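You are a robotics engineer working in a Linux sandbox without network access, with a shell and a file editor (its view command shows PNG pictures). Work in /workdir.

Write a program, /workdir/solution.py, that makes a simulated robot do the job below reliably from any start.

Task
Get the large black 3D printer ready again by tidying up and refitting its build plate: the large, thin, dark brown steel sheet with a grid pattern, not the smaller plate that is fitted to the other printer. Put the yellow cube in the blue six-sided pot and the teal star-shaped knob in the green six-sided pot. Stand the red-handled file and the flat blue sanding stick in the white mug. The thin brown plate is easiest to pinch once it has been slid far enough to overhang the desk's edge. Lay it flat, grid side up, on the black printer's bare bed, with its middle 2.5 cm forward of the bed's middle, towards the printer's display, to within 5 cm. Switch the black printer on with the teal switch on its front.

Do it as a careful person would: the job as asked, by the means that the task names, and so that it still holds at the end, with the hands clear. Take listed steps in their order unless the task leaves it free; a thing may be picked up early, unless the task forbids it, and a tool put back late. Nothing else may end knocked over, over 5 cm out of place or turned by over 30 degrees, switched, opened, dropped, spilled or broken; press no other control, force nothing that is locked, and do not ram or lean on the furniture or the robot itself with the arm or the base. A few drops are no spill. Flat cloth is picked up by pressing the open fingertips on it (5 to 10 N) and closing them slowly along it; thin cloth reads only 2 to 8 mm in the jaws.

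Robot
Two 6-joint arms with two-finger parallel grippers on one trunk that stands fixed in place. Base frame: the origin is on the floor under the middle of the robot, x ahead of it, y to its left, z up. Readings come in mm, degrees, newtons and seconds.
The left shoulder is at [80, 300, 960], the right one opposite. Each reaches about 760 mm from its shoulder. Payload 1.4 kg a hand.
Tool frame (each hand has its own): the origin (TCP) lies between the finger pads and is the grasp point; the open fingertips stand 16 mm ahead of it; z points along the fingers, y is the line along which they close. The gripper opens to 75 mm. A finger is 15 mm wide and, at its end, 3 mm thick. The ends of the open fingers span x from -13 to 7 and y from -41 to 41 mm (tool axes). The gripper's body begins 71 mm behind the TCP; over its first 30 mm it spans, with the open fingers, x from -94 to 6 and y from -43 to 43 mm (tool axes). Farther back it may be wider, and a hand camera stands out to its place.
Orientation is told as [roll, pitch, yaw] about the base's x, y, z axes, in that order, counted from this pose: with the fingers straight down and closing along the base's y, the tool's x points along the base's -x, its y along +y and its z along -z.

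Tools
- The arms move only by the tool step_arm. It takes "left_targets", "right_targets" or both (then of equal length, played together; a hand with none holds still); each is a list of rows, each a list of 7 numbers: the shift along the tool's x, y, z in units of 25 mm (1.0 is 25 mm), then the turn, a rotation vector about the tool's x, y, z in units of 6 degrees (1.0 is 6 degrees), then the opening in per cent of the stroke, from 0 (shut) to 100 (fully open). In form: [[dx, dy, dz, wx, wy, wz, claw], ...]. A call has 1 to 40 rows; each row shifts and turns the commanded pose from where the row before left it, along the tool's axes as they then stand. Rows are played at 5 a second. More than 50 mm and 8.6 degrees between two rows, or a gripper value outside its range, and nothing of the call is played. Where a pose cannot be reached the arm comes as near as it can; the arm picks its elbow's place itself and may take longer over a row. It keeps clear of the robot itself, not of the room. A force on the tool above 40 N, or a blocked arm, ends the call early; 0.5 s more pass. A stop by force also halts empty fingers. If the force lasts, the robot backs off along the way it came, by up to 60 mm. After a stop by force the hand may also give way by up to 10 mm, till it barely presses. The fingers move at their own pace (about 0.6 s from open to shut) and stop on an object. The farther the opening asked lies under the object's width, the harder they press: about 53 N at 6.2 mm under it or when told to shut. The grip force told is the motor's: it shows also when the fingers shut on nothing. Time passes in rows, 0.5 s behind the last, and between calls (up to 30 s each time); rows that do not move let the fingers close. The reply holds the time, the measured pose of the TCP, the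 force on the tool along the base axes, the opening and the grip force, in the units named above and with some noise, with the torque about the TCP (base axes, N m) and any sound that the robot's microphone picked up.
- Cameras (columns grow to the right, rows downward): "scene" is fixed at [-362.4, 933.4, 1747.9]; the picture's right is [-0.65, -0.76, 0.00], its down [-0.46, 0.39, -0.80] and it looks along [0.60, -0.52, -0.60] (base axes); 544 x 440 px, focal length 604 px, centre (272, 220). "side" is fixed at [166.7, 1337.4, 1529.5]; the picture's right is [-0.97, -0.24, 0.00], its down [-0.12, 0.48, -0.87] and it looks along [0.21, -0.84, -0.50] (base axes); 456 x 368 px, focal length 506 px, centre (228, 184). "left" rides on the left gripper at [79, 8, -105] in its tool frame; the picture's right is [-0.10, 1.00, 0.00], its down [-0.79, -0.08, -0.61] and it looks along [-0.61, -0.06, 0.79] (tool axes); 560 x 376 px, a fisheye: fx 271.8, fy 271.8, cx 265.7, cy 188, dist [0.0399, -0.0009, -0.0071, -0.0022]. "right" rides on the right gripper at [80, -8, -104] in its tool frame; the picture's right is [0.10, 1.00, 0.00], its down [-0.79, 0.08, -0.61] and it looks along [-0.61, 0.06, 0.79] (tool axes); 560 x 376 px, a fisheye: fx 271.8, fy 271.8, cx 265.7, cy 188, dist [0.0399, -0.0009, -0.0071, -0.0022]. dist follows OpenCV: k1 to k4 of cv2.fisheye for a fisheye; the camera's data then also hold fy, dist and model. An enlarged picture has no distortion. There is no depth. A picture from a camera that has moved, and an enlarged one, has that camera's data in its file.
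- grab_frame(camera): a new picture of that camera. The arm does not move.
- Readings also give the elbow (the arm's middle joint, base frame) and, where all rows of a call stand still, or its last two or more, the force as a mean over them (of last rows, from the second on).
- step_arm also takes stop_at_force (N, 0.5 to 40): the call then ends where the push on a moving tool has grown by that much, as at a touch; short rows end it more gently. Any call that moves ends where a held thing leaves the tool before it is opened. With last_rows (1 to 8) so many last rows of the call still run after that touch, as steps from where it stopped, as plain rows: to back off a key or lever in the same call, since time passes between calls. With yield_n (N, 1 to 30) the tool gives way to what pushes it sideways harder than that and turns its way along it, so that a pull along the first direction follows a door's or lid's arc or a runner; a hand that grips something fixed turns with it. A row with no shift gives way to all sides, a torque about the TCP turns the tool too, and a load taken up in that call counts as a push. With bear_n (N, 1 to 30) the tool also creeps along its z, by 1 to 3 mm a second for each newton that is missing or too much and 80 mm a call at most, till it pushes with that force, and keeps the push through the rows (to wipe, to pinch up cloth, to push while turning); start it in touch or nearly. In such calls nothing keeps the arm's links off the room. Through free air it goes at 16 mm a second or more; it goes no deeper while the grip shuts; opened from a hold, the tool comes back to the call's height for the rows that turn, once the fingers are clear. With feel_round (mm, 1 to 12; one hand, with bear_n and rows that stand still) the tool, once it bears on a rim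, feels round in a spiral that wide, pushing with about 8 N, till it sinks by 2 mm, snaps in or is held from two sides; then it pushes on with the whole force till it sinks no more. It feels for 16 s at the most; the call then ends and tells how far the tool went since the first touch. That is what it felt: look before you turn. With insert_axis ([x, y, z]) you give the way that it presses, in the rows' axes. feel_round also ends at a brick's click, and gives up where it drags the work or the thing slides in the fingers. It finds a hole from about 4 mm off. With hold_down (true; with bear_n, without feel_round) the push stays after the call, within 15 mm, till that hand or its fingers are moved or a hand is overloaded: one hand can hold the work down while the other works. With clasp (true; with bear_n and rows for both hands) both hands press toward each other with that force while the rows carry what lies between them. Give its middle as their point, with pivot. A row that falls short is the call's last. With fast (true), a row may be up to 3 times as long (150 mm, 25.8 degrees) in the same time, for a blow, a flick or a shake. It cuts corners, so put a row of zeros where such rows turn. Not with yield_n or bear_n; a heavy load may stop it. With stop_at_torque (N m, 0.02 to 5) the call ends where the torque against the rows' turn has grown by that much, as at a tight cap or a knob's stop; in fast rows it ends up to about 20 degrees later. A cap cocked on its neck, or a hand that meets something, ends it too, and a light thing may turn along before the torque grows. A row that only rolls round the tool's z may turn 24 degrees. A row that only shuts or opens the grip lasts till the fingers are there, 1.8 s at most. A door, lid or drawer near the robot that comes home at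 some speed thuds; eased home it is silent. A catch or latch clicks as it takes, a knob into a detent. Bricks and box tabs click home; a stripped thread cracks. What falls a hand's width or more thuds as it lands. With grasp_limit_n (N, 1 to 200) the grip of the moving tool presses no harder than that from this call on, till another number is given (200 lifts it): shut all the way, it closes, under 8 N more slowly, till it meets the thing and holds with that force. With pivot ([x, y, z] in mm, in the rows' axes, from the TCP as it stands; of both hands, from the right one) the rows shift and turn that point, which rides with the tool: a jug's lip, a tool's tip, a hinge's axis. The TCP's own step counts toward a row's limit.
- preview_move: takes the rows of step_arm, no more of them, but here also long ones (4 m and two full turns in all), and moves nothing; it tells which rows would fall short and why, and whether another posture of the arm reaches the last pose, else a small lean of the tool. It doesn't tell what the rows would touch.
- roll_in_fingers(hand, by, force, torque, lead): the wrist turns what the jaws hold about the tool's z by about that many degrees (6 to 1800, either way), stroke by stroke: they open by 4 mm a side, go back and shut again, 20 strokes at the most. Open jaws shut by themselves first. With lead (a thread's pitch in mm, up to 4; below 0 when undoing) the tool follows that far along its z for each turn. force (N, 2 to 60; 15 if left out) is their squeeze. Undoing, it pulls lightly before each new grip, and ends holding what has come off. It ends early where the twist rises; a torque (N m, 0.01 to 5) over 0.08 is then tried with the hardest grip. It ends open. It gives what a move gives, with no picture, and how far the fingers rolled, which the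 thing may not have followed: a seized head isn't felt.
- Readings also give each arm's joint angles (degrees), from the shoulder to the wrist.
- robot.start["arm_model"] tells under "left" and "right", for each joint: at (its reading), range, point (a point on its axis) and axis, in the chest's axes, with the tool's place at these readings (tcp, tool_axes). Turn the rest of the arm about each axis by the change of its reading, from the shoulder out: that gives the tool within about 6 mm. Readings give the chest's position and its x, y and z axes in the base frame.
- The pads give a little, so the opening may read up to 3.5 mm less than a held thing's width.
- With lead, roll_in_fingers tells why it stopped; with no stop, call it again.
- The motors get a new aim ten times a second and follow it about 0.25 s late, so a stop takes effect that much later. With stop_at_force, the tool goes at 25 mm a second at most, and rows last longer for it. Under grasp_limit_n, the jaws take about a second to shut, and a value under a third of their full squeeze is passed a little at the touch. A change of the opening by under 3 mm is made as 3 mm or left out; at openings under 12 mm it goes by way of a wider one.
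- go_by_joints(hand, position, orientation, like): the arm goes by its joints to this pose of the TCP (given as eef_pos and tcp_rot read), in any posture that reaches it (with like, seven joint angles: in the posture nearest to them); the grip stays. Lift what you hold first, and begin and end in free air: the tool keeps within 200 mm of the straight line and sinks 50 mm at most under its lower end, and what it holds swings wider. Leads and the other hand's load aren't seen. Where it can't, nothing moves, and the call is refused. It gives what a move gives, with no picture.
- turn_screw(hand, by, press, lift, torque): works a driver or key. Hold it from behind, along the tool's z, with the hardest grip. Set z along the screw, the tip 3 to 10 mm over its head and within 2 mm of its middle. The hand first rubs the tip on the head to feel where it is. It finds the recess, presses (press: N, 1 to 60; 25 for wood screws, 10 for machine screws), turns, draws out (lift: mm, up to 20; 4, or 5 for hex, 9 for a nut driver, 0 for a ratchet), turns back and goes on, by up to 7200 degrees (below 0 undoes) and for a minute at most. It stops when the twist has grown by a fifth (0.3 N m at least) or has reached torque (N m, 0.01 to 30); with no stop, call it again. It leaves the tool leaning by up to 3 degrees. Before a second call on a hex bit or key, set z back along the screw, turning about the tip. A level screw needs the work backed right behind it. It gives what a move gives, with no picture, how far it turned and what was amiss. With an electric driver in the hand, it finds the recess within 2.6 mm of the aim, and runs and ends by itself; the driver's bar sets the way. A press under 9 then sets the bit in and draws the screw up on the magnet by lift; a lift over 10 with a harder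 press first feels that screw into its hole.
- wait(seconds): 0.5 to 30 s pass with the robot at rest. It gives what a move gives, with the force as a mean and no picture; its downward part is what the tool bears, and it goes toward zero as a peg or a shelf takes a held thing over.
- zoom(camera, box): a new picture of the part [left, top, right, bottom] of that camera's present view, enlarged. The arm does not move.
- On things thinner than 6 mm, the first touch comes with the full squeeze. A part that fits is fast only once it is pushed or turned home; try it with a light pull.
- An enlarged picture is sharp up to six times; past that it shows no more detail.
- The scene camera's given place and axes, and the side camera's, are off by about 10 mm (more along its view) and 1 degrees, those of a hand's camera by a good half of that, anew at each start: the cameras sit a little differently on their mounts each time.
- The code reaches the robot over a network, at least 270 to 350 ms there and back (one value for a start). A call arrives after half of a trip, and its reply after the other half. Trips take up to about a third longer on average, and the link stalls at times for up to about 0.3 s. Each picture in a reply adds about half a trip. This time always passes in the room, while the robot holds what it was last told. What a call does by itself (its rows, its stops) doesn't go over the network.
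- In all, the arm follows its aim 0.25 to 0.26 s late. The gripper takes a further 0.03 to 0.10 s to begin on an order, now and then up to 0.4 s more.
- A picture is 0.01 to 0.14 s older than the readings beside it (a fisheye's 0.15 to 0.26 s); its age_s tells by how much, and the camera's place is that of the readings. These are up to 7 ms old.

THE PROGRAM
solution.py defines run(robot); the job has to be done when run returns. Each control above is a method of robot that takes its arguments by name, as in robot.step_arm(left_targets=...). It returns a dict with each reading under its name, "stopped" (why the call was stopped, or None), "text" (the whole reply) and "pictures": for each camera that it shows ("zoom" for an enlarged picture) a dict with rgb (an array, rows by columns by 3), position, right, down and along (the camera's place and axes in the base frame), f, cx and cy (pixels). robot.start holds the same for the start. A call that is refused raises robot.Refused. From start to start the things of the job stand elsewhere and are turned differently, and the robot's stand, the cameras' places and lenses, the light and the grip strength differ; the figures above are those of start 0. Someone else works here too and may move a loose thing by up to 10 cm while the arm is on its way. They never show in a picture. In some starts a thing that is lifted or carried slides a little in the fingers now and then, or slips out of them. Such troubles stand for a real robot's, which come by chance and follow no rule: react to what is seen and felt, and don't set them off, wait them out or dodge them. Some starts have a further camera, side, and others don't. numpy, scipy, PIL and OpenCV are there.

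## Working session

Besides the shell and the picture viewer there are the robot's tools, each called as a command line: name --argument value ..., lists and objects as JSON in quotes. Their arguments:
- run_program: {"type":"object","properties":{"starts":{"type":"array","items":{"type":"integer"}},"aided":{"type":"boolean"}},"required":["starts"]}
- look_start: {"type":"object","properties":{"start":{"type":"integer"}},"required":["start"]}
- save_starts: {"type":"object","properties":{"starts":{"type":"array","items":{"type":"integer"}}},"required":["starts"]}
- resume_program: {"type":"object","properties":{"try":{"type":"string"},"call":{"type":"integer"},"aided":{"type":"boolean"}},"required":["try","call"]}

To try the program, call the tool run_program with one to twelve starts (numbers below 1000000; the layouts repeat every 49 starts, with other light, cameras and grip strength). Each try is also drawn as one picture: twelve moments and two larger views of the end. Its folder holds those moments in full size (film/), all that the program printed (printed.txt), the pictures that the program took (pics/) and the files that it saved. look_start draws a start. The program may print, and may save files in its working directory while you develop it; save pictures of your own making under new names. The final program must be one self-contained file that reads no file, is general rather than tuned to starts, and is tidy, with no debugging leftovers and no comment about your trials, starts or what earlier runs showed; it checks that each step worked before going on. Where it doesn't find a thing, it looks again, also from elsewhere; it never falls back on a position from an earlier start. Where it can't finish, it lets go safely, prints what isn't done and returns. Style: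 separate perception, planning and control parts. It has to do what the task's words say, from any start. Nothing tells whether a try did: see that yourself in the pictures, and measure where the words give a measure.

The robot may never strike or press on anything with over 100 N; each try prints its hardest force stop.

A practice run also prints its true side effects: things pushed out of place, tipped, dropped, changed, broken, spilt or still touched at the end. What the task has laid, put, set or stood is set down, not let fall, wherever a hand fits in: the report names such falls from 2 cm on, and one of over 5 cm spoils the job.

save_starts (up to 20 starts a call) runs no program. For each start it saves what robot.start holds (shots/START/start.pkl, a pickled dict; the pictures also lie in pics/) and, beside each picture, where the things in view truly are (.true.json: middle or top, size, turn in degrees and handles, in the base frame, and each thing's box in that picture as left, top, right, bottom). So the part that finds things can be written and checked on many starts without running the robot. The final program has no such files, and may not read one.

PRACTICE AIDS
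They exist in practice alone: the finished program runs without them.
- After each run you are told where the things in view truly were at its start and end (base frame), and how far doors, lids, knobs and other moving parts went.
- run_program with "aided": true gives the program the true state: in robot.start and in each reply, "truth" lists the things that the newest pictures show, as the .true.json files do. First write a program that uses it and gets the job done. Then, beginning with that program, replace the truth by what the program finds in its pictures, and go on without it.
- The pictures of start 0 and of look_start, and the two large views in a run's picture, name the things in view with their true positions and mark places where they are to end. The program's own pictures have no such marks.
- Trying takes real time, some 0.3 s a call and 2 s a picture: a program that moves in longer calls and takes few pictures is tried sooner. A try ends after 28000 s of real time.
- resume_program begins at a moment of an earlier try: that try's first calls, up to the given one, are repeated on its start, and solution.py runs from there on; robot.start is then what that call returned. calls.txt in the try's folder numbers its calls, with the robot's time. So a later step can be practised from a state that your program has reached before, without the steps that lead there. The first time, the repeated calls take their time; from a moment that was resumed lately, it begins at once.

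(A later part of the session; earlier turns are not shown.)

run_program --starts '[44,20,106,109,113,124,129,146]' --aided true

```text
start 44: the program ran to its end; ended at 342 s after 194 calls; force stops 0; side effects: none; picture: runs/017_start44/film.png
truly, at the start (base frame, mm): test cube middle [638.0, 210.0, 754.0], turned -90.0 degrees; printed plant pot middle [589.0, 387.0, 768.0], turned 56.0 degrees; printed star knob middle [638.0, 140.0, 753.0], turned -90.0 degrees; printed plant pot middle [710.0, 441.0, 768.0], turned 92.0 degrees; hand file middle [518.0, 155.0, 747.0], turned -90.0 degrees; mug middle [849.0, 283.0, 787.0], turned 16.0 degrees; sanding stick middle [573.0, 160.0, 745.0], turned -90.0 degrees; build plate middle [571.0, 130.0, 746.0], turned -90.0 degrees; portal printer bed compartment top [778.0, -290.0, 885.0], turned -90.0 degrees; portal printer power switch middle [505.0, -158.0, 794.0], slid to 0.0 (shut 0.0, open 14.0); portal printer print button middle [511.0, -345.0, 796.0], slid to -0.0 (shut 0.0, open 3.0); portal printer heat button middle [511.0, -385.0, 796.0], slid to -0.0 (shut 0.0, open 3.0); middle desk unit top drawer middle [628.0, 232.0, 627.0], slid to 0.0 (shut 0.0, open 400.0); portal printer bed middle [790.0, -290.0, 875.0], slid to -70.0 (shut -70.0, open 90.0); filament spool middle [575.0, -668.0, 858.0], turned -172.0 degrees; spool stand front roller middle [521.0, -676.0, 762.0], turned to 0.4 degrees (shut 0.0, open 360.0)
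truly, at the end (base frame, mm): test cube middle [586.0, 389.0, 756.0], turned -94.0 degrees; printed plant pot middle [589.0, 387.0, 768.0], turned 56.0 degrees; printed star knob middle [710.0, 441.0, 756.0], turned -82.0 degrees; printed plant pot middle [710.0, 441.0, 768.0], turned 92.0 degrees; hand file middle [822.0, 287.0, 814.0], turned -35.0 degrees; mug middle [849.0, 283.0, 787.0], turned 16.0 degrees; sanding stick middle [813.0, 267.0, 814.0], turned 7.0 degrees; build plate middle [747.0, -290.0, 891.0], turned -90.0 degrees; portal printer bed compartment top [778.0, -290.0, 885.0], turned -90.0 degrees; portal printer power switch middle [505.0, -172.0, 794.0], slid to 14.0 (shut 0.0, open 14.0); portal printer level button middle [511.0, -425.0, 796.0], slid to -0.0 (shut 0.0, open 3.0); portal printer heat button middle [511.0, -385.0, 796.0], slid to -0.0 (shut 0.0, open 3.0); filament spool middle [575.0, -668.0, 858.0], turned -172.0 degrees; spool stand front roller middle [521.0, -676.0, 762.0], turned to 0.4 degrees (shut 0.0, open 360.0); portal printer print button middle [511.0, -345.0, 796.0], slid to -0.0 (shut 0.0, open 3.0); spool stand middle [575.0, -668.0, 760.0], turned -82.0 degrees
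truly, parts that move: portal printer power switch slides from 0 (shut) to 14 (open) mm: 0 at the start, 0 to 14 on the way, 14 at the end; portal printer print button slides from 0 (shut) to 3 (open) mm: -0 at the start, -0 to -0 on the way, -0 at the end; portal printer heat button slides from 0 (shut) to 3 (open) mm: -0 at the start, -0 to -0 on the way, -0 at the end; middle desk unit top drawer slides from 0 (shut) to 400 (open) mm: 0 at the start, 0 to 0 on the way, 0 at the end; portal printer bed slides from -70 (shut) to 90 (open) mm: -70 at the start, -70 to -70 on the way, -70 at the end; spool stand front roller turns from 0 (shut) to 360 (open) degrees: 0.4 at the start, 0.4 to 0.4 on the way, 0.4 at the end; portal printer gantry slides from 0 (shut) to 250 (open) mm: 250 at the start, 250 to 250 on the way, 250 at the end; portal printer print head slides from -135 (shut) to 135 (open) mm: 130 at the start, 130 to 130 on the way, 130 at the end
Trouble: the teal knob is not to be seen.
Trouble: the teal knob is not to be seen.
Not done: the teal knob is not in the green pot.
time 341.0

start 20: the program ran to its end; ended at 384 s after 207 calls; force stops 0; side effects: none; picture: runs/017_start20/film.png
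truly, at the start (base frame, mm): test cube middle [605.0, 307.0, 754.0], turned -90.0 degrees; printed plant pot middle [456.0, 469.0, 768.0], turned -78.0 degrees; printed star knob middle [605.0, 237.0, 753.0], turned -90.0 degrees; printed plant pot middle [637.0, 532.0, 768.0], turned 34.0 degrees; hand file middle [485.0, 252.0, 747.0], turned -90.0 degrees; mug middle [766.0, 333.0, 787.0], turned 23.0 degrees; sanding stick middle [540.0, 257.0, 745.0], turned -90.0 degrees; build plate middle [538.0, 227.0, 746.0], turned -90.0 degrees; portal printer bed compartment top [778.0, -240.0, 885.0], turned -90.0 degrees; portal printer power switch middle [505.0, -108.0, 794.0], slid to 0.0 (shut 0.0, open 14.0); portal printer print button middle [511.0, -295.0, 796.0], slid to -0.0 (shut 0.0, open 3.0); portal printer heat button middle [511.0, -335.0, 796.0], slid to -0.0 (shut 0.0, open 3.0); portal printer level button middle [511.0, -375.0, 796.0], slid to -0.0 (shut 0.0, open 3.0); filament spool middle [575.0, -618.0, 858.0], turned -172.0 degrees; spool stand front roller middle [521.0, -626.0, 762.0], turned to 0.4 degrees (shut 0.0, open 360.0); spool stand middle [575.0, -618.0, 760.0], turned -82.0 degrees
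truly, at the end (base frame, mm): test cube middle [458.0, 468.0, 756.0], turned -68.0 degrees; printed plant pot middle [456.0, 469.0, 768.0], turned -78.0 degrees; printed star knob middle [638.0, 532.0, 756.0], turned -43.0 degrees; printed plant pot middle [637.0, 532.0, 768.0], turned 34.0 degrees; hand file middle [739.0, 318.0, 814.0], turned 35.0 degrees; mug middle [766.0, 333.0, 787.0], turned 23.0 degrees; sanding stick middle [746.0, 341.0, 817.0], turned -142.0 degrees; build plate middle [746.0, -243.0, 893.0], turned -90.0 degrees; portal printer bed compartment top [778.0, -240.0, 885.0], turned -90.0 degrees; filament spool middle [575.0, -618.0, 858.0], turned -172.0 degrees; spool stand front roller middle [521.0, -626.0, 762.0], turned to 0.4 degrees (shut 0.0, open 360.0); portal printer level button middle [511.0, -375.0, 796.0], slid to -0.0 (shut 0.0, open 3.0); portal printer heat button middle [511.0, -335.0, 796.0], slid to -0.0 (shut 0.0, open 3.0); portal printer print button middle [511.0, -295.0, 796.0], slid to -0.0 (shut 0.0, open 3.0); spool stand middle [575.0, -618.0, 760.0], turned -82.0 degrees
truly, parts that move: portal printer power switch slides from 0 (shut) to 14 (open) mm: 0 at the start, 0 to 14 on the way, 14 at the end; portal printer print button slides from 0 (shut) to 3 (open) mm: -0 at the start, -0 to -0 on the way, -0 at the end; portal printer heat button slides from 0 (shut) to 3 (open) mm: -0 at the start, -0 to -0 on the way, -0 at the end; portal printer level button slides from 0 (shut) to 3 (open) mm: -0 at the start, -0 to -0 on the way, -0 at the end; spool stand front roller turns from 0 (shut) to 360 (open) degrees: 0.4 at the start, 0.4 to 0.4 on the way, 0.4 at the end; portal printer print head slides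 from -135 (shut) to 135 (open) mm: 130 at the start, 130 to 130 on the way, 130 at the end; portal printer gantry slides from 0 (shut) to 250 (open) mm: 250 at the start, 250 to 250 on the way, 250 at the end; middle desk unit top drawer slides from 0 (shut) to 400 (open) mm: 0 at the start, 0 to 0 on the way, 0 at the end
Trouble: the teal knob is not to be seen.
Trouble: the teal knob is not to be seen.
Trouble: the right arm was stopped: stopped in row 7 (right hand): the held thing left the tool; the commanded pose is now the measured one.
Not done: the teal knob is not in the green pot.
time 383.0

start 106: the program ran to its end; ended at 261 s after 140 calls; force stops 0; side effects: none; picture: runs/017_start106/film.png
truly, at the start (base frame, mm): test cube middle [555.0, 312.0, 754.0], turned -90.0 degrees; printed plant pot middle [511.0, 469.0, 768.0], turned -107.0 degrees; printed star knob middle [555.0, 242.0, 753.0], turned -90.0 degrees; printed plant pot middle [457.0, 575.0, 768.0], turned 50.0 degrees; hand file middle [435.0, 257.0, 747.0], turned -90.0 degrees; mug middle [761.0, 406.0, 787.0], turned 33.0 degrees; sanding stick middle [490.0, 262.0, 745.0], turned -90.0 degrees; build plate middle [488.0, 232.0, 746.0], turned -90.0 degrees; portal printer bed compartment top [728.0, -290.0, 885.0], turned -90.0 degrees; portal printer power switch middle [455.0, -158.0, 794.0], slid to 0.0 (shut 0.0, open 14.0); portal printer print button middle [461.0, -345.0, 796.0], slid to -0.0 (shut 0.0, open 3.0); portal printer heat button middle [461.0, -385.0, 796.0], slid to -0.0 (shut 0.0, open 3.0); portal printer level button middle [461.0, -425.0, 796.0], slid to -0.0 (shut 0.0, open 3.0); middle desk unit top drawer middle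 [578.0, 232.0, 627.0], slid to 0.0 (shut 0.0, open 400.0); portal printer bed middle [740.0, -290.0, 875.0], slid to -70.0 (shut -70.0, open 90.0); filament spool middle [525.0, -668.0, 858.0], turned -172.0 degrees
truly, at the end (base frame, mm): test cube middle [511.0, 467.0, 756.0], turned -67.0 degrees; printed plant pot middle [512.0, 468.0, 768.0], turned -107.0 degrees; printed star knob middle [456.0, 575.0, 756.0], turned -45.0 degrees; printed plant pot middle [457.0, 575.0, 768.0], turned 50.0 degrees; hand file middle [737.0, 384.0, 815.0], turned 37.0 degrees; mug middle [761.0, 406.0, 787.0], turned 33.0 degrees; sanding stick middle [735.0, 410.0, 817.0], turned 48.0 degrees; build plate middle [702.0, -291.0, 891.0], turned -90.0 degrees; portal printer bed compartment top [728.0, -290.0, 885.0], turned -90.0 degrees; portal printer level button middle [461.0, -425.0, 796.0], slid to -0.0 (shut 0.0, open 3.0); portal printer heat button middle [461.0, -385.0, 796.0], slid to -0.0 (shut 0.0, open 3.0); filament spool middle [525.0, -668.0, 858.0], turned -172.0 degrees; spool stand front roller middle [471.0, -676.0, 762.0], turned to 0.4 degrees (shut 0.0, open 360.0); portal printer print button middle [461.0, -345.0, 796.0], slid to -0.0 (shut 0.0, open 3.0); spool stand middle [525.0, -668.0, 760.0], turned -82.0 degrees
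truly, parts that move: portal printer power switch slides from 0 (shut) to 14 (open) mm: 0 at the start, 0 to 14 on the way, 14 at the end; portal printer print button slides from 0 (shut) to 3 (open) mm: -0 at the start, -0 to -0 on the way, -0 at the end; portal printer heat button slides from 0 (shut) to 3 (open) mm: -0 at the start, -0 to -0 on the way, -0 at the end; portal printer level button slides from 0 (shut) to 3 (open) mm: -0 at the start, -0 to -0 on the way, -0 at the end; middle desk unit top drawer slides from 0 (shut) to 400 (open) mm: 0 at the start, 0 to 0 on the way, 0 at the end; portal printer bed slides from -70 (shut) to 90 (open) mm: -70 at the start, -70 to -70 on the way, -70 at the end; portal printer gantry slides from 0 (shut) to 250 (open) mm: 250 at the start, 250 to 250 on the way, 250 at the end; portal printer print head slides from -135 (shut) to 135 (open) mm: 130 at the start, 130 to 130 on the way, 130 at the end
All done.
time 260.3

start 109: the program ran to its end; ended at 284 s after 150 calls; force stops 0; side effects: none; picture: runs/017_start109/film.png
truly, at the start (base frame, mm): test cube middle [505.0, 283.0, 754.0], turned -90.0 degrees; printed plant pot middle [345.0, 474.0, 768.0], turned 0.0 degrees; printed star knob middle [505.0, 213.0, 753.0], turned -90.0 degrees; printed plant pot middle [436.0, 453.0, 768.0], turned 7.0 degrees; hand file middle [385.0, 228.0, 747.0], turned -90.0 degrees; mug middle [671.0, 507.0, 787.0], turned 4.0 degrees; sanding stick middle [440.0, 233.0, 745.0], turned -90.0 degrees; build plate middle [438.0, 203.0, 746.0], turned -90.0 degrees; portal printer bed compartment top [678.0, -290.0, 885.0], turned -90.0 degrees; portal printer power switch middle [405.0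, -158.0, 794.0], slid to 0.0 (shut 0.0, open 14.0); portal printer print button middle [411.0, -345.0, 796.0], slid to -0.0 (shut 0.0, open 3.0); portal printer heat button middle [411.0, -385.0, 796.0], slid to -0.0 (shut 0.0, open 3.0); portal printer level button middle [411.0, -425.0, 796.0], slid to -0.0 (shut 0.0, open 3.0); portal printer bed middle [690.0, -290.0, 875.0], slid to -70.0 (shut -70.0, open 90.0); middle desk unit top drawer middle [528.0, 232.0, 627.0], slid to 0.0 (shut 0.0, open 400.0); filament spool middle [475.0, -668.0, 858.0], turned -172.0 degrees
truly, at the end (base frame, mm): test cube middle [343.0, 473.0, 756.0], turned -57.0 degrees; printed plant pot middle [345.0, 474.0, 768.0], turned 0.0 degrees; printed star knob middle [436.0, 452.0, 756.0], turned -58.0 degrees; printed plant pot middle [436.0, 453.0, 768.0], turned 7.0 degrees; hand file middle [646.0, 495.0, 814.0], turned 57.0 degrees; mug middle [671.0, 507.0, 787.0], turned 5.0 degrees; sanding stick middle [628.0, 508.0, 817.0], turned -162.0 degrees; build plate middle [649.0, -289.0, 891.0], turned -90.0 degrees; portal printer bed compartment top [678.0, -290.0, 885.0], turned -90.0 degrees; portal printer power switch middle [405.0, -172.0, 794.0], slid to 14.0 (shut 0.0, open 14.0); portal printer level button middle [411.0, -425.0, 796.0], slid to -0.0 (shut 0.0, open 3.0); filament spool middle [475.0, -668.0, 858.0], turned -172.0 degrees; portal printer heat button middle [411.0, -385.0, 796.0], slid to -0.0 (shut 0.0, open 3.0); spool stand front roller middle [421.0, -676.0, 762.0], turned to 0.4 degrees (shut 0.0, open 360.0); portal printer print button middle [411.0, -345.0, 796.0], slid to -0.0 (shut 0.0, open 3.0); spool stand middle [475.0, -668.0, 760.0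], turned -82.0 degrees
truly, parts that move: portal printer power switch slides from 0 (shut) to 14 (open) mm: 0 at the start, 0 to 14 on the way, 14 at the end; portal printer print button slides from 0 (shut) to 3 (open) mm: -0 at the start, -0 to -0 on the way, -0 at the end; portal printer heat button slides from 0 (shut) to 3 (open) mm: -0 at the start, -0 to -0 on the way, -0 at the end; portal printer level button slides from 0 (shut) to 3 (open) mm: -0 at the start, -0 to -0 on the way, -0 at the end; portal printer bed slides from -70 (shut) to 90 (open) mm: -70 at the start, -70 to -70 on the way, -70 at the end; middle desk unit top drawer slides from 0 (shut) to 400 (open) mm: 0 at the start, 0 to 0 on the way, 0 at the end; portal printer gantry slides from 0 (shut) to 250 (open) mm: 250 at the start, 250 to 250 on the way, 250 at the end; portal printer print head slides from -135 (shut) to 135 (open) mm: 130 at the start, 130 to 130 on the way, 130 at the end
Trouble: the right arm was stopped: None.
All done.
time 283.5

start 113: the program ran to its end; ended at 344 s after 187 calls; force stops 0; side effects: none; picture: runs/017_start113/film.png
truly, at the start (base frame, mm): test cube middle [505.0, 318.0, 754.0], turned -90.0 degrees; printed plant pot middle [357.0, 443.0, 768.0], turned 93.0 degrees; printed star knob middle [505.0, 248.0, 753.0], turned -90.0 degrees; printed plant pot middle [476.0, 512.0, 768.0], turned 167.0 degrees; hand file middle [385.0, 263.0, 747.0], turned -90.0 degrees; mug middle [682.0, 406.0, 787.0], turned 14.0 degrees; sanding stick middle [440.0, 268.0, 745.0], turned -90.0 degrees; build plate middle [438.0, 238.0, 746.0], turned -90.0 degrees; portal printer bed compartment top [678.0, -290.0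, 885.0], turned -90.0 degrees; portal printer power switch middle [405.0, -158.0, 794.0], slid to 0.0 (shut 0.0, open 14.0); portal printer print button middle [411.0, -345.0, 796.0], slid to -0.0 (shut 0.0, open 3.0); portal printer heat button middle [411.0, -385.0, 796.0], slid to -0.0 (shut 0.0, open 3.0); portal printer level button middle [411.0, -425.0, 796.0], slid to -0.0 (shut 0.0, open 3.0); portal printer bed middle [690.0, -290.0, 875.0], slid to -70.0 (shut -70.0, open 90.0); desk light power switch middle [321.0, 893.0, 694.0], slid to 14.0 (shut 0.0, open 14.0); filament spool middle [475.0, -668.0, 858.0], turned -172.0 degrees
truly, at the end (base frame, mm): test cube middle [354.0, 440.0, 756.0], turned -63.0 degrees; printed plant pot middle [357.0, 442.0, 768.0], turned 93.0 degrees; printed star knob middle [476.0, 513.0, 756.0], turned -54.0 degrees; printed plant pot middle [476.0, 512.0, 768.0], turned 167.0 degrees; hand file middle [654.0, 424.0, 827.0], turned 36.0 degrees; mug middle [682.0, 406.0, 787.0], turned 14.0 degrees; sanding stick middle [671.0, 386.0, 815.0], turned -84.0 degrees; build plate middle [657.0, -288.0, 892.0], turned -90.0 degrees; portal printer bed compartment top [678.0, -290.0, 885.0], turned -90.0 degrees; portal printer power switch middle [405.0, -172.0, 794.0], slid to 14.0 (shut 0.0, open 14.0); portal printer level button middle [411.0, -425.0, 796.0], slid to -0.0 (shut 0.0, open 3.0); filament spool middle [475.0, -668.0, 858.0], turned -172.0 degrees; portal printer heat button middle [411.0, -385.0, 796.0], slid to -0.0 (shut 0.0, open 3.0); spool stand front roller middle [421.0, -676.0, 762.0], turned to 0.4 degrees (shut 0.0, open 360.0); portal printer print button middle [411.0, -345.0, 796.0],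 slid to -0.0 (shut 0.0, open 3.0); spool stand middle [475.0, -668.0, 760.0], turned -82.0 degrees
truly, parts that move: portal printer power switch slides from 0 (shut) to 14 (open) mm: 0 at the start, 0 to 14 on the way, 14 at the end; portal printer print button slides from 0 (shut) to 3 (open) mm: -0 at the start, -0 to -0 on the way, -0 at the end; portal printer heat button slides from 0 (shut) to 3 (open) mm: -0 at the start, -0 to -0 on the way, -0 at the end; portal printer level button slides from 0 (shut) to 3 (open) mm: -0 at the start, -0 to -0 on the way, -0 at the end; portal printer bed slides from -70 (shut) to 90 (open) mm: -70 at the start, -70 to -70 on the way, -70 at the end; desk light power switch slides from 0 (shut) to 14 (open) mm: 14 at the start, 14 to 14 on the way, 14 at the end; portal printer gantry slides from 0 (shut) to 250 (open) mm: 250 at the start, 250 to 250 on the way, 250 at the end; portal printer print head slides from -135 (shut) to 135 (open) mm: 130 at the start, 130 to 130 on the way, 130 at the end
Trouble: the file is not to be seen.
Trouble: the file is not to be seen.
Not done: the file is not in the white mug.
time 343.6

start 124: the program ran to its end; ended at 272 s after 153 calls; force stops 0; side effects: none; picture: runs/017_start124/film.png
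truly, at the start (base frame, mm): test cube middle [555.0, 129.0, 754.0], turned -90.0 degrees; printed plant pot middle [404.0, 294.0, 768.0], turned 178.0 degrees; printed star knob middle [555.0, 59.0, 753.0], turned -90.0 degrees; printed plant pot middle [513.0, 362.0, 768.0], turned 150.0 degrees; hand file middle [435.0, 74.0, 747.0], turned -90.0 degrees; mug middle [763.0, 323.0, 787.0], turned -159.0 degrees; sanding stick middle [490.0, 79.0, 745.0], turned -90.0 degrees; build plate middle [488.0, 49.0, 746.0], turned -90.0 degrees; portal printer bed compartment top [728.0, -490.0, 885.0], turned -90.0 degrees; portal printer power switch middle [455.0, -358.0, 794.0], slid to 0.0 (shut 0.0, open 14.0); portal printer print button middle [461.0, -545.0, 796.0], slid to -0.0 (shut 0.0, open 3.0); portal printer heat button middle [461.0, -585.0, 796.0], slid to -0.0 (shut 0.0, open 3.0); left desk unit top drawer middle [578.0, 400.0, 627.0], slid to 0.0 (shut 0.0, open 400.0); portal printer level button middle [461.0, -625.0, 796.0], slid to -0.0 (shut 0.0, open 3.0); portal printer bed middle [740.0, -490.0, 875.0], slid to -70.0 (shut -70.0, open 90.0); middle desk unit top drawer middle [578.0, 32.0, 627.0], slid to 0.0 (shut 0.0, open 400.0)
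truly, at the end (base frame, mm): test cube middle [401.0, 294.0, 756.0], turned -93.0 degrees; printed plant pot middle [404.0, 294.0, 768.0], turned 178.0 degrees; printed star knob middle [513.0, 361.0, 756.0], turned -58.0 degrees; printed plant pot middle [513.0, 361.0, 768.0], turned 150.0 degrees; hand file middle [766.0, 333.0, 815.0], turned -35.0 degrees; mug middle [763.0, 323.0, 787.0], turned -159.0 degrees; sanding stick middle [770.0, 312.0, 817.0], turned 17.0 degrees; build plate middle [690.0, -490.0, 891.0], turned -90.0 degrees; portal printer bed compartment top [728.0, -490.0, 885.0], turned -90.0 degrees; portal printer power switch middle [455.0, -372.0, 794.0], slid to 14.0 (shut 0.0, open 14.0); portal printer print button middle [461.0, -545.0, 796.0], slid to -0.0 (shut 0.0, open 3.0); portal printer heat button middle [461.0, -585.0, 796.0], slid to -0.0 (shut 0.0, open 3.0); portal printer level button middle [461.0, -625.0, 796.0], slid to -0.0 (shut 0.0, open 3.0); filament spool middle [525.0, -868.0, 858.0], turned -172.0 degrees
truly, parts that move: portal printer power switch slides from 0 (shut) to 14 (open) mm: 0 at the start, 0 to 14 on the way, 14 at the end; portal printer print button slides from 0 (shut) to 3 (open) mm: -0 at the start, -0 to -0 on the way, -0 at the end; portal printer heat button slides from 0 (shut) to 3 (open) mm: -0 at the start, -0 to -0 on the way, -0 at the end; left desk unit top drawer slides from 0 (shut) to 400 (open) mm: 0 at the start, 0 to 0 on the way, 0 at the end; portal printer level button slides from 0 (shut) to 3 (open) mm: -0 at the start, -0 to -0 on the way, -0 at the end; portal printer bed slides from -70 (shut) to 90 (open) mm: -70 at the start, -70 to -70 on the way, -70 at the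 end; middle desk unit top drawer slides from 0 (shut) to 400 (open) mm: 0 at the start, 0 to 0 on the way, 0 at the end; left desk unit fourth drawer slides from 0 (shut) to 400 (open) mm: 0 at the start, 0 to 0 on the way, 0 at the end
All done.
time 271.4

start 129: the program ran to its end; ended at 308 s after 175 calls; force stops 0; side effects: none; picture: runs/017_start129/film.png
truly, at the start (base frame, mm): test cube middle [605.0, 244.0, 754.0], turned -90.0 degrees; printed plant pot middle [487.0, 466.0, 768.0], turned 138.0 degrees; printed star knob middle [605.0, 174.0, 753.0], turned -90.0 degrees; printed plant pot middle [612.0, 472.0, 768.0], turned 92.0 degrees; hand file middle [485.0, 189.0, 747.0], turned -90.0 degrees; mug middle [827.0, 318.0, 787.0], turned -60.0 degrees; sanding stick middle [540.0, 194.0, 745.0], turned -90.0 degrees; build plate middle [538.0, 164.0, 746.0], turned -90.0 degrees; portal printer bed compartment top [778.0, -290.0, 885.0], turned -90.0 degrees; portal printer power switch middle [505.0, -158.0, 794.0], slid to 0.0 (shut 0.0, open 14.0); portal printer print button middle [511.0, -345.0, 796.0], slid to -0.0 (shut 0.0, open 3.0); portal printer level button middle [511.0, -425.0, 796.0], slid to -0.0 (shut 0.0, open 3.0); middle desk unit top drawer middle [628.0, 232.0, 627.0], slid to 0.0 (shut 0.0, open 400.0); portal printer bed middle [790.0, -290.0, 875.0], slid to -70.0 (shut -70.0, open 90.0); filament spool middle [575.0, -668.0, 858.0], turned -172.0 degrees; spool stand front roller middle [521.0, -676.0, 762.0], turned to 0.4 degrees (shut 0.0, open 360.0)
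truly, at the end (base frame, mm): test cube middle [485.0, 467.0, 756.0], turned -78.0 degrees; printed plant pot middle [487.0, 466.0, 768.0], turned 138.0 degrees; printed star knob middle [612.0, 471.0, 756.0], turned -58.0 degrees; printed plant pot middle [612.0, 472.0, 768.0], turned 92.0 degrees; hand file middle [806.0, 326.0, 814.0], turned 38.0 degrees; mug middle [827.0, 318.0, 787.0], turned -59.0 degrees; sanding stick middle [816.0, 316.0, 815.0], turned -4.0 degrees; build plate middle [538.0, 164.0, 746.0], turned -90.0 degrees; portal printer bed compartment top [778.0, -290.0, 885.0], turned -90.0 degrees; portal printer power switch middle [505.0, -171.0, 794.0], slid to 13.0 (shut 0.0, open 14.0); portal printer level button middle [511.0, -425.0, 796.0], slid to -0.0 (shut 0.0, open 3.0); portal printer heat button middle [511.0, -385.0, 796.0], slid to -0.0 (shut 0.0, open 3.0); filament spool middle [575.0, -668.0, 858.0], turned -172.0 degrees; spool stand front roller middle [521.0, -676.0, 762.0], turned to 0.4 degrees (shut 0.0, open 360.0); portal printer print button middle [511.0, -345.0, 796.0], slid to -0.0 (shut 0.0, open 3.0); spool stand middle [575.0, -668.0, 760.0], turned -82.0 degrees
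truly, parts that move: portal printer power switch slides from 0 (shut) to 14 (open) mm: 0 at the start, 0 to 13 on the way, 13 at the end; portal printer print button slides from 0 (shut) to 3 (open) mm: -0 at the start, -0 to -0 on the way, -0 at the end; portal printer level button slides from 0 (shut) to 3 (open) mm: -0 at the start, -0 to -0 on the way, -0 at the end; middle desk unit top drawer slides from 0 (shut) to 400 (open) mm: 0 at the start, 0 to 0 on the way, 0 at the end; portal printer bed slides from -70 (shut) to 90 (open) mm: -70 at the start, -70 to -70 on the way, -70 at the end; spool stand front roller turns from 0 (shut) to 360 (open) degrees: 0.4 at the start, 0.4 to 0.4 on the way, 0.4 at the end; portal printer gantry slides from 0 (shut) to 250 (open) mm: 250 at the start, 250 to 250 on the way, 250 at the end; portal printer print head slides from -135 (shut) to 135 (open) mm: 130 at the start, 130 to 130 on the way, 130 at the end
Trouble: the teal knob is not to be seen.
Trouble: the teal knob is not to be seen.
Trouble: the left hand cannot get at the plate.
Trouble: the left hand cannot get at the plate.
Trouble: the left hand cannot get at the plate.
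Trouble: the right arm was stopped: None.
Trouble: the right arm was stopped: None.
Trouble: the right arm was stopped: None.
Trouble: the right arm was stopped: None.
Not done: the teal knob is not in the green pot; the plate is not in its place on the bed.
time 307.1

start 146: the program ran to its end; ended at 262 s after 135 calls; force stops 0; side effects: none; picture: runs/017_start146/film.png
truly, at the start (base frame, mm): test cube middle [555.0, 103.0, 754.0], turned -90.0 degrees; printed plant pot middle [440.0, 261.0, 768.0], turned 71.0 degrees; printed star knob middle [555.0, 33.0, 753.0], turned -90.0 degrees; printed plant pot middle [544.0, 299.0, 768.0], turned 4.0 degrees; hand file middle [435.0, 48.0, 747.0], turned -90.0 degrees; mug middle [745.0, 206.0, 787.0], turned 69.0 degrees; sanding stick middle [490.0, 53.0, 745.0], turned -90.0 degrees; build plate middle [488.0, 23.0, 746.0], turned -90.0 degrees; portal printer bed compartment top [728.0, -340.0, 885.0], turned -90.0 degrees; portal printer power switch middle [455.0, -208.0, 794.0], slid to 0.0 (shut 0.0, open 14.0); portal printer print button middle [461.0, -395.0, 796.0], slid to -0.0 (shut 0.0, open 3.0); portal printer heat button middle [461.0, -435.0, 796.0], slid to -0.0 (shut 0.0, open 3.0); portal printer level button middle [461.0, -475.0, 796.0], slid to -0.0 (shut 0.0, open 3.0); middle desk unit top drawer middle [578.0, 182.0, 627.0], slid to 0.0 (shut 0.0, open 400.0); portal printer bed middle [740.0, -340.0, 875.0], slid to -70.0 (shut -70.0, open 90.0); left desk unit top drawer middle [578.0, 550.0, 627.0], slid to 0.0 (shut 0.0, open 400.0)
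truly, at the end (base frame, mm): test cube middle [442.0, 259.0, 756.0], turned -97.0 degrees; printed plant pot middle [440.0, 261.0, 768.0], turned 71.0 degrees; printed star knob middle [543.0, 299.0, 756.0], turned -66.0 degrees; printed plant pot middle [544.0, 299.0, 768.0], turned 4.0 degrees; hand file middle [726.0, 187.0, 815.0], turned 23.0 degrees; mug middle [745.0, 206.0, 787.0], turned 69.0 degrees; sanding stick middle [732.0, 206.0, 817.0], turned -81.0 degrees; build plate middle [694.0, -337.0, 893.0], turned -90.0 degrees; portal printer bed compartment top [728.0, -340.0, 885.0], turned -90.0 degrees; portal printer power switch middle [455.0, -222.0, 794.0], slid to 14.0 (shut 0.0, open 14.0); portal printer level button middle [461.0, -475.0, 796.0], slid to -0.0 (shut 0.0, open 3.0); portal printer heat button middle [461.0, -435.0, 796.0], slid to -0.0 (shut 0.0, open 3.0); portal printer print button middle [461.0, -395.0, 796.0], slid to -0.0 (shut 0.0, open 3.0); filament spool middle [525.0, -718.0, 858.0], turned -172.0 degrees; spool stand front roller middle [471.0, -726.0, 762.0], turned to 0.4 degrees (shut 0.0, open 360.0); spool stand middle [525.0, -718.0, 760.0], turned -82.0 degrees
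truly, parts that move: portal printer power switch slides from 0 (shut) to 14 (open) mm: 0 at the start, 0 to 14 on the way, 14 at the end; portal printer print button slides from 0 (shut) to 3 (open) mm: -0 at the start, -0 to -0 on the way, -0 at the end; portal printer heat button slides from 0 (shut) to 3 (open) mm: -0 at the start, -0 to -0 on the way, -0 at the end; portal printer level button slides from 0 (shut) to 3 (open) mm: -0 at the start, -0 to -0 on the way, -0 at the end; middle desk unit top drawer slides from 0 (shut) to 400 (open) mm: 0 at the start, 0 to 0 on the way, 0 at the end; portal printer bed slides from -70 (shut) to 90 (open) mm: -70 at the start, -70 to -70 on the way, -70 at the end; left desk unit top drawer slides from 0 (shut) to 400 (open) mm: 0 at the start, 0 to 0 on the way, 0 at the end; portal printer gantry slides from 0 (shut) to 250 (open) mm: 250 at the start, 250 to 250 on the way, 250 at the end
All done.
time 261.6
```

```bash
cd /workdir && ls src dev && wc -l src/*.py && python3 dev/sm.py 017
```

```text
dev:
build.py
cam.py
col.py
col2.py
dbg.py
e1.py
e2.py
e3.py
e4.py
e5.py
e6.py
ed.py
fing.py
fit1.py
fit2.py
fr.py
kin.py
lg.sh
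lib0.py
mont.py
mountstat.py
off.py
pr.py
rv.py
sm.py
t1.py
t2.py
t3.py
t4.py
t5.py
t6.py
t7.py
tab.py

src:
00_geometry.py
10_shapes.py
20_camera.py
30_things.py
40_planning.py
45_plans.py
50_control.py
60_job.py
  182 src/00_geometry.py
  141 src/10_shapes.py
  267 src/20_camera.py
  282 src/30_things.py
  141 src/40_planning.py
  219 src/45_plans.py
  109 src/50_control.py
  438 src/60_job.py
 1779 total
017_start20 383.0
    45.7 pick yellow cube: test cube [606, 309, 754] -90 1 [741, 767]
    71.7 pick teal knob: printed star knob [603, 238, 753] -88 0 [741, 765]
    86.2 inside False
    115.5 ! the teal knob is not to be seen
    119.7 inside False
    149.8 ! the teal knob is not to be seen
    297.5 STOP stopped in row 7 (right hand): the held thing left the tool; the commanded pose is now the measured one
    297.5 ! the right arm was stopped: stopped in row 7 (right hand): the held thing left the tool; the commanded pose i
017_start44 341.0
    61.2 pick teal knob: printed star knob [639, 142, 753] -90 0 [741, 765]
    75.9 inside False
    102.9 ! the teal knob is not to be seen
    106.8 inside False
    134.1 ! the teal knob is not to be seen
    170.4 slip stand_in_mug file d[-7.  1.  3.] tilt+0
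    193.3 pick sanding stick: sanding stick [577, 158, 745] -90 2 [741, 749]
    200.7 slip stand_in_mug sanding stick d[ 0.  8. -2.] tilt+8
    204.6 slip stand_in_mug sanding stick d[-0. -6. -1.] tilt-1
017_start106 260.3
    94.5 slip stand_in_mug file d[-2.  5. -5.] tilt+4
017_start109 283.5
    44.0 pick yellow cube: test cube [504, 281, 754] -91 0 [741, 766]
    94.2 pick file: hand file [386, 226, 747] -90 0 [741, 753]
    251.3 ! the right arm was stopped: None
017_start113 343.6
    84.2 pick file: hand file [379, 240, 747] -90 0 [741, 753]
    84.2 pick file: hand file [367, 196, 747] -89 0 [741, 753]
    104.2 slip stand_in_mug file d[ 52. 134.  52.] tilt+0
    108.9 slip stand_in_mug file d[-49. -66.  35.] tilt+1
    129.0 inside False
    157.7 ! the file is not to be seen
    161.7 inside False
    190.9 ! the file is not to be seen
    212.2 slip stand_in_mug sanding stick d[-0. -8. -1.] tilt-1
    217.6 slip stand_in_mug sanding stick d[1. 6. 1.] tilt+0
017_start124 271.4
    60.5 pick teal knob: printed star knob [562, 75, 753] -90 0 [741, 765]
    60.5 pick teal knob: printed star knob [577, 111, 753] -91 0 [741, 765]
    62.5 pick teal knob: printed star knob [584, 129, 753] -85 0 [741, 765]
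    141.6 pick sanding stick: sanding stick [492, 77, 745] -91 1 [741, 749]
017_start129 307.1
    82.9 inside False
    111.9 ! the teal knob is not to be seen
    117.3 inside False
    146.1 ! the teal knob is not to be seen
    207.5 slip stand_in_mug sanding stick d[-1.  7. -1.] tilt+1
    237.1 ! the left hand cannot get at the plate
    267.9 ! the right arm was stopped: None
017_start146 261.6
    42.4 pick yellow cube: test cube [556, 100, 754] -92 0 [741, 766]
    128.4 pick sanding stick: sanding stick [496, 51, 745] -90 0 [741, 748]
```

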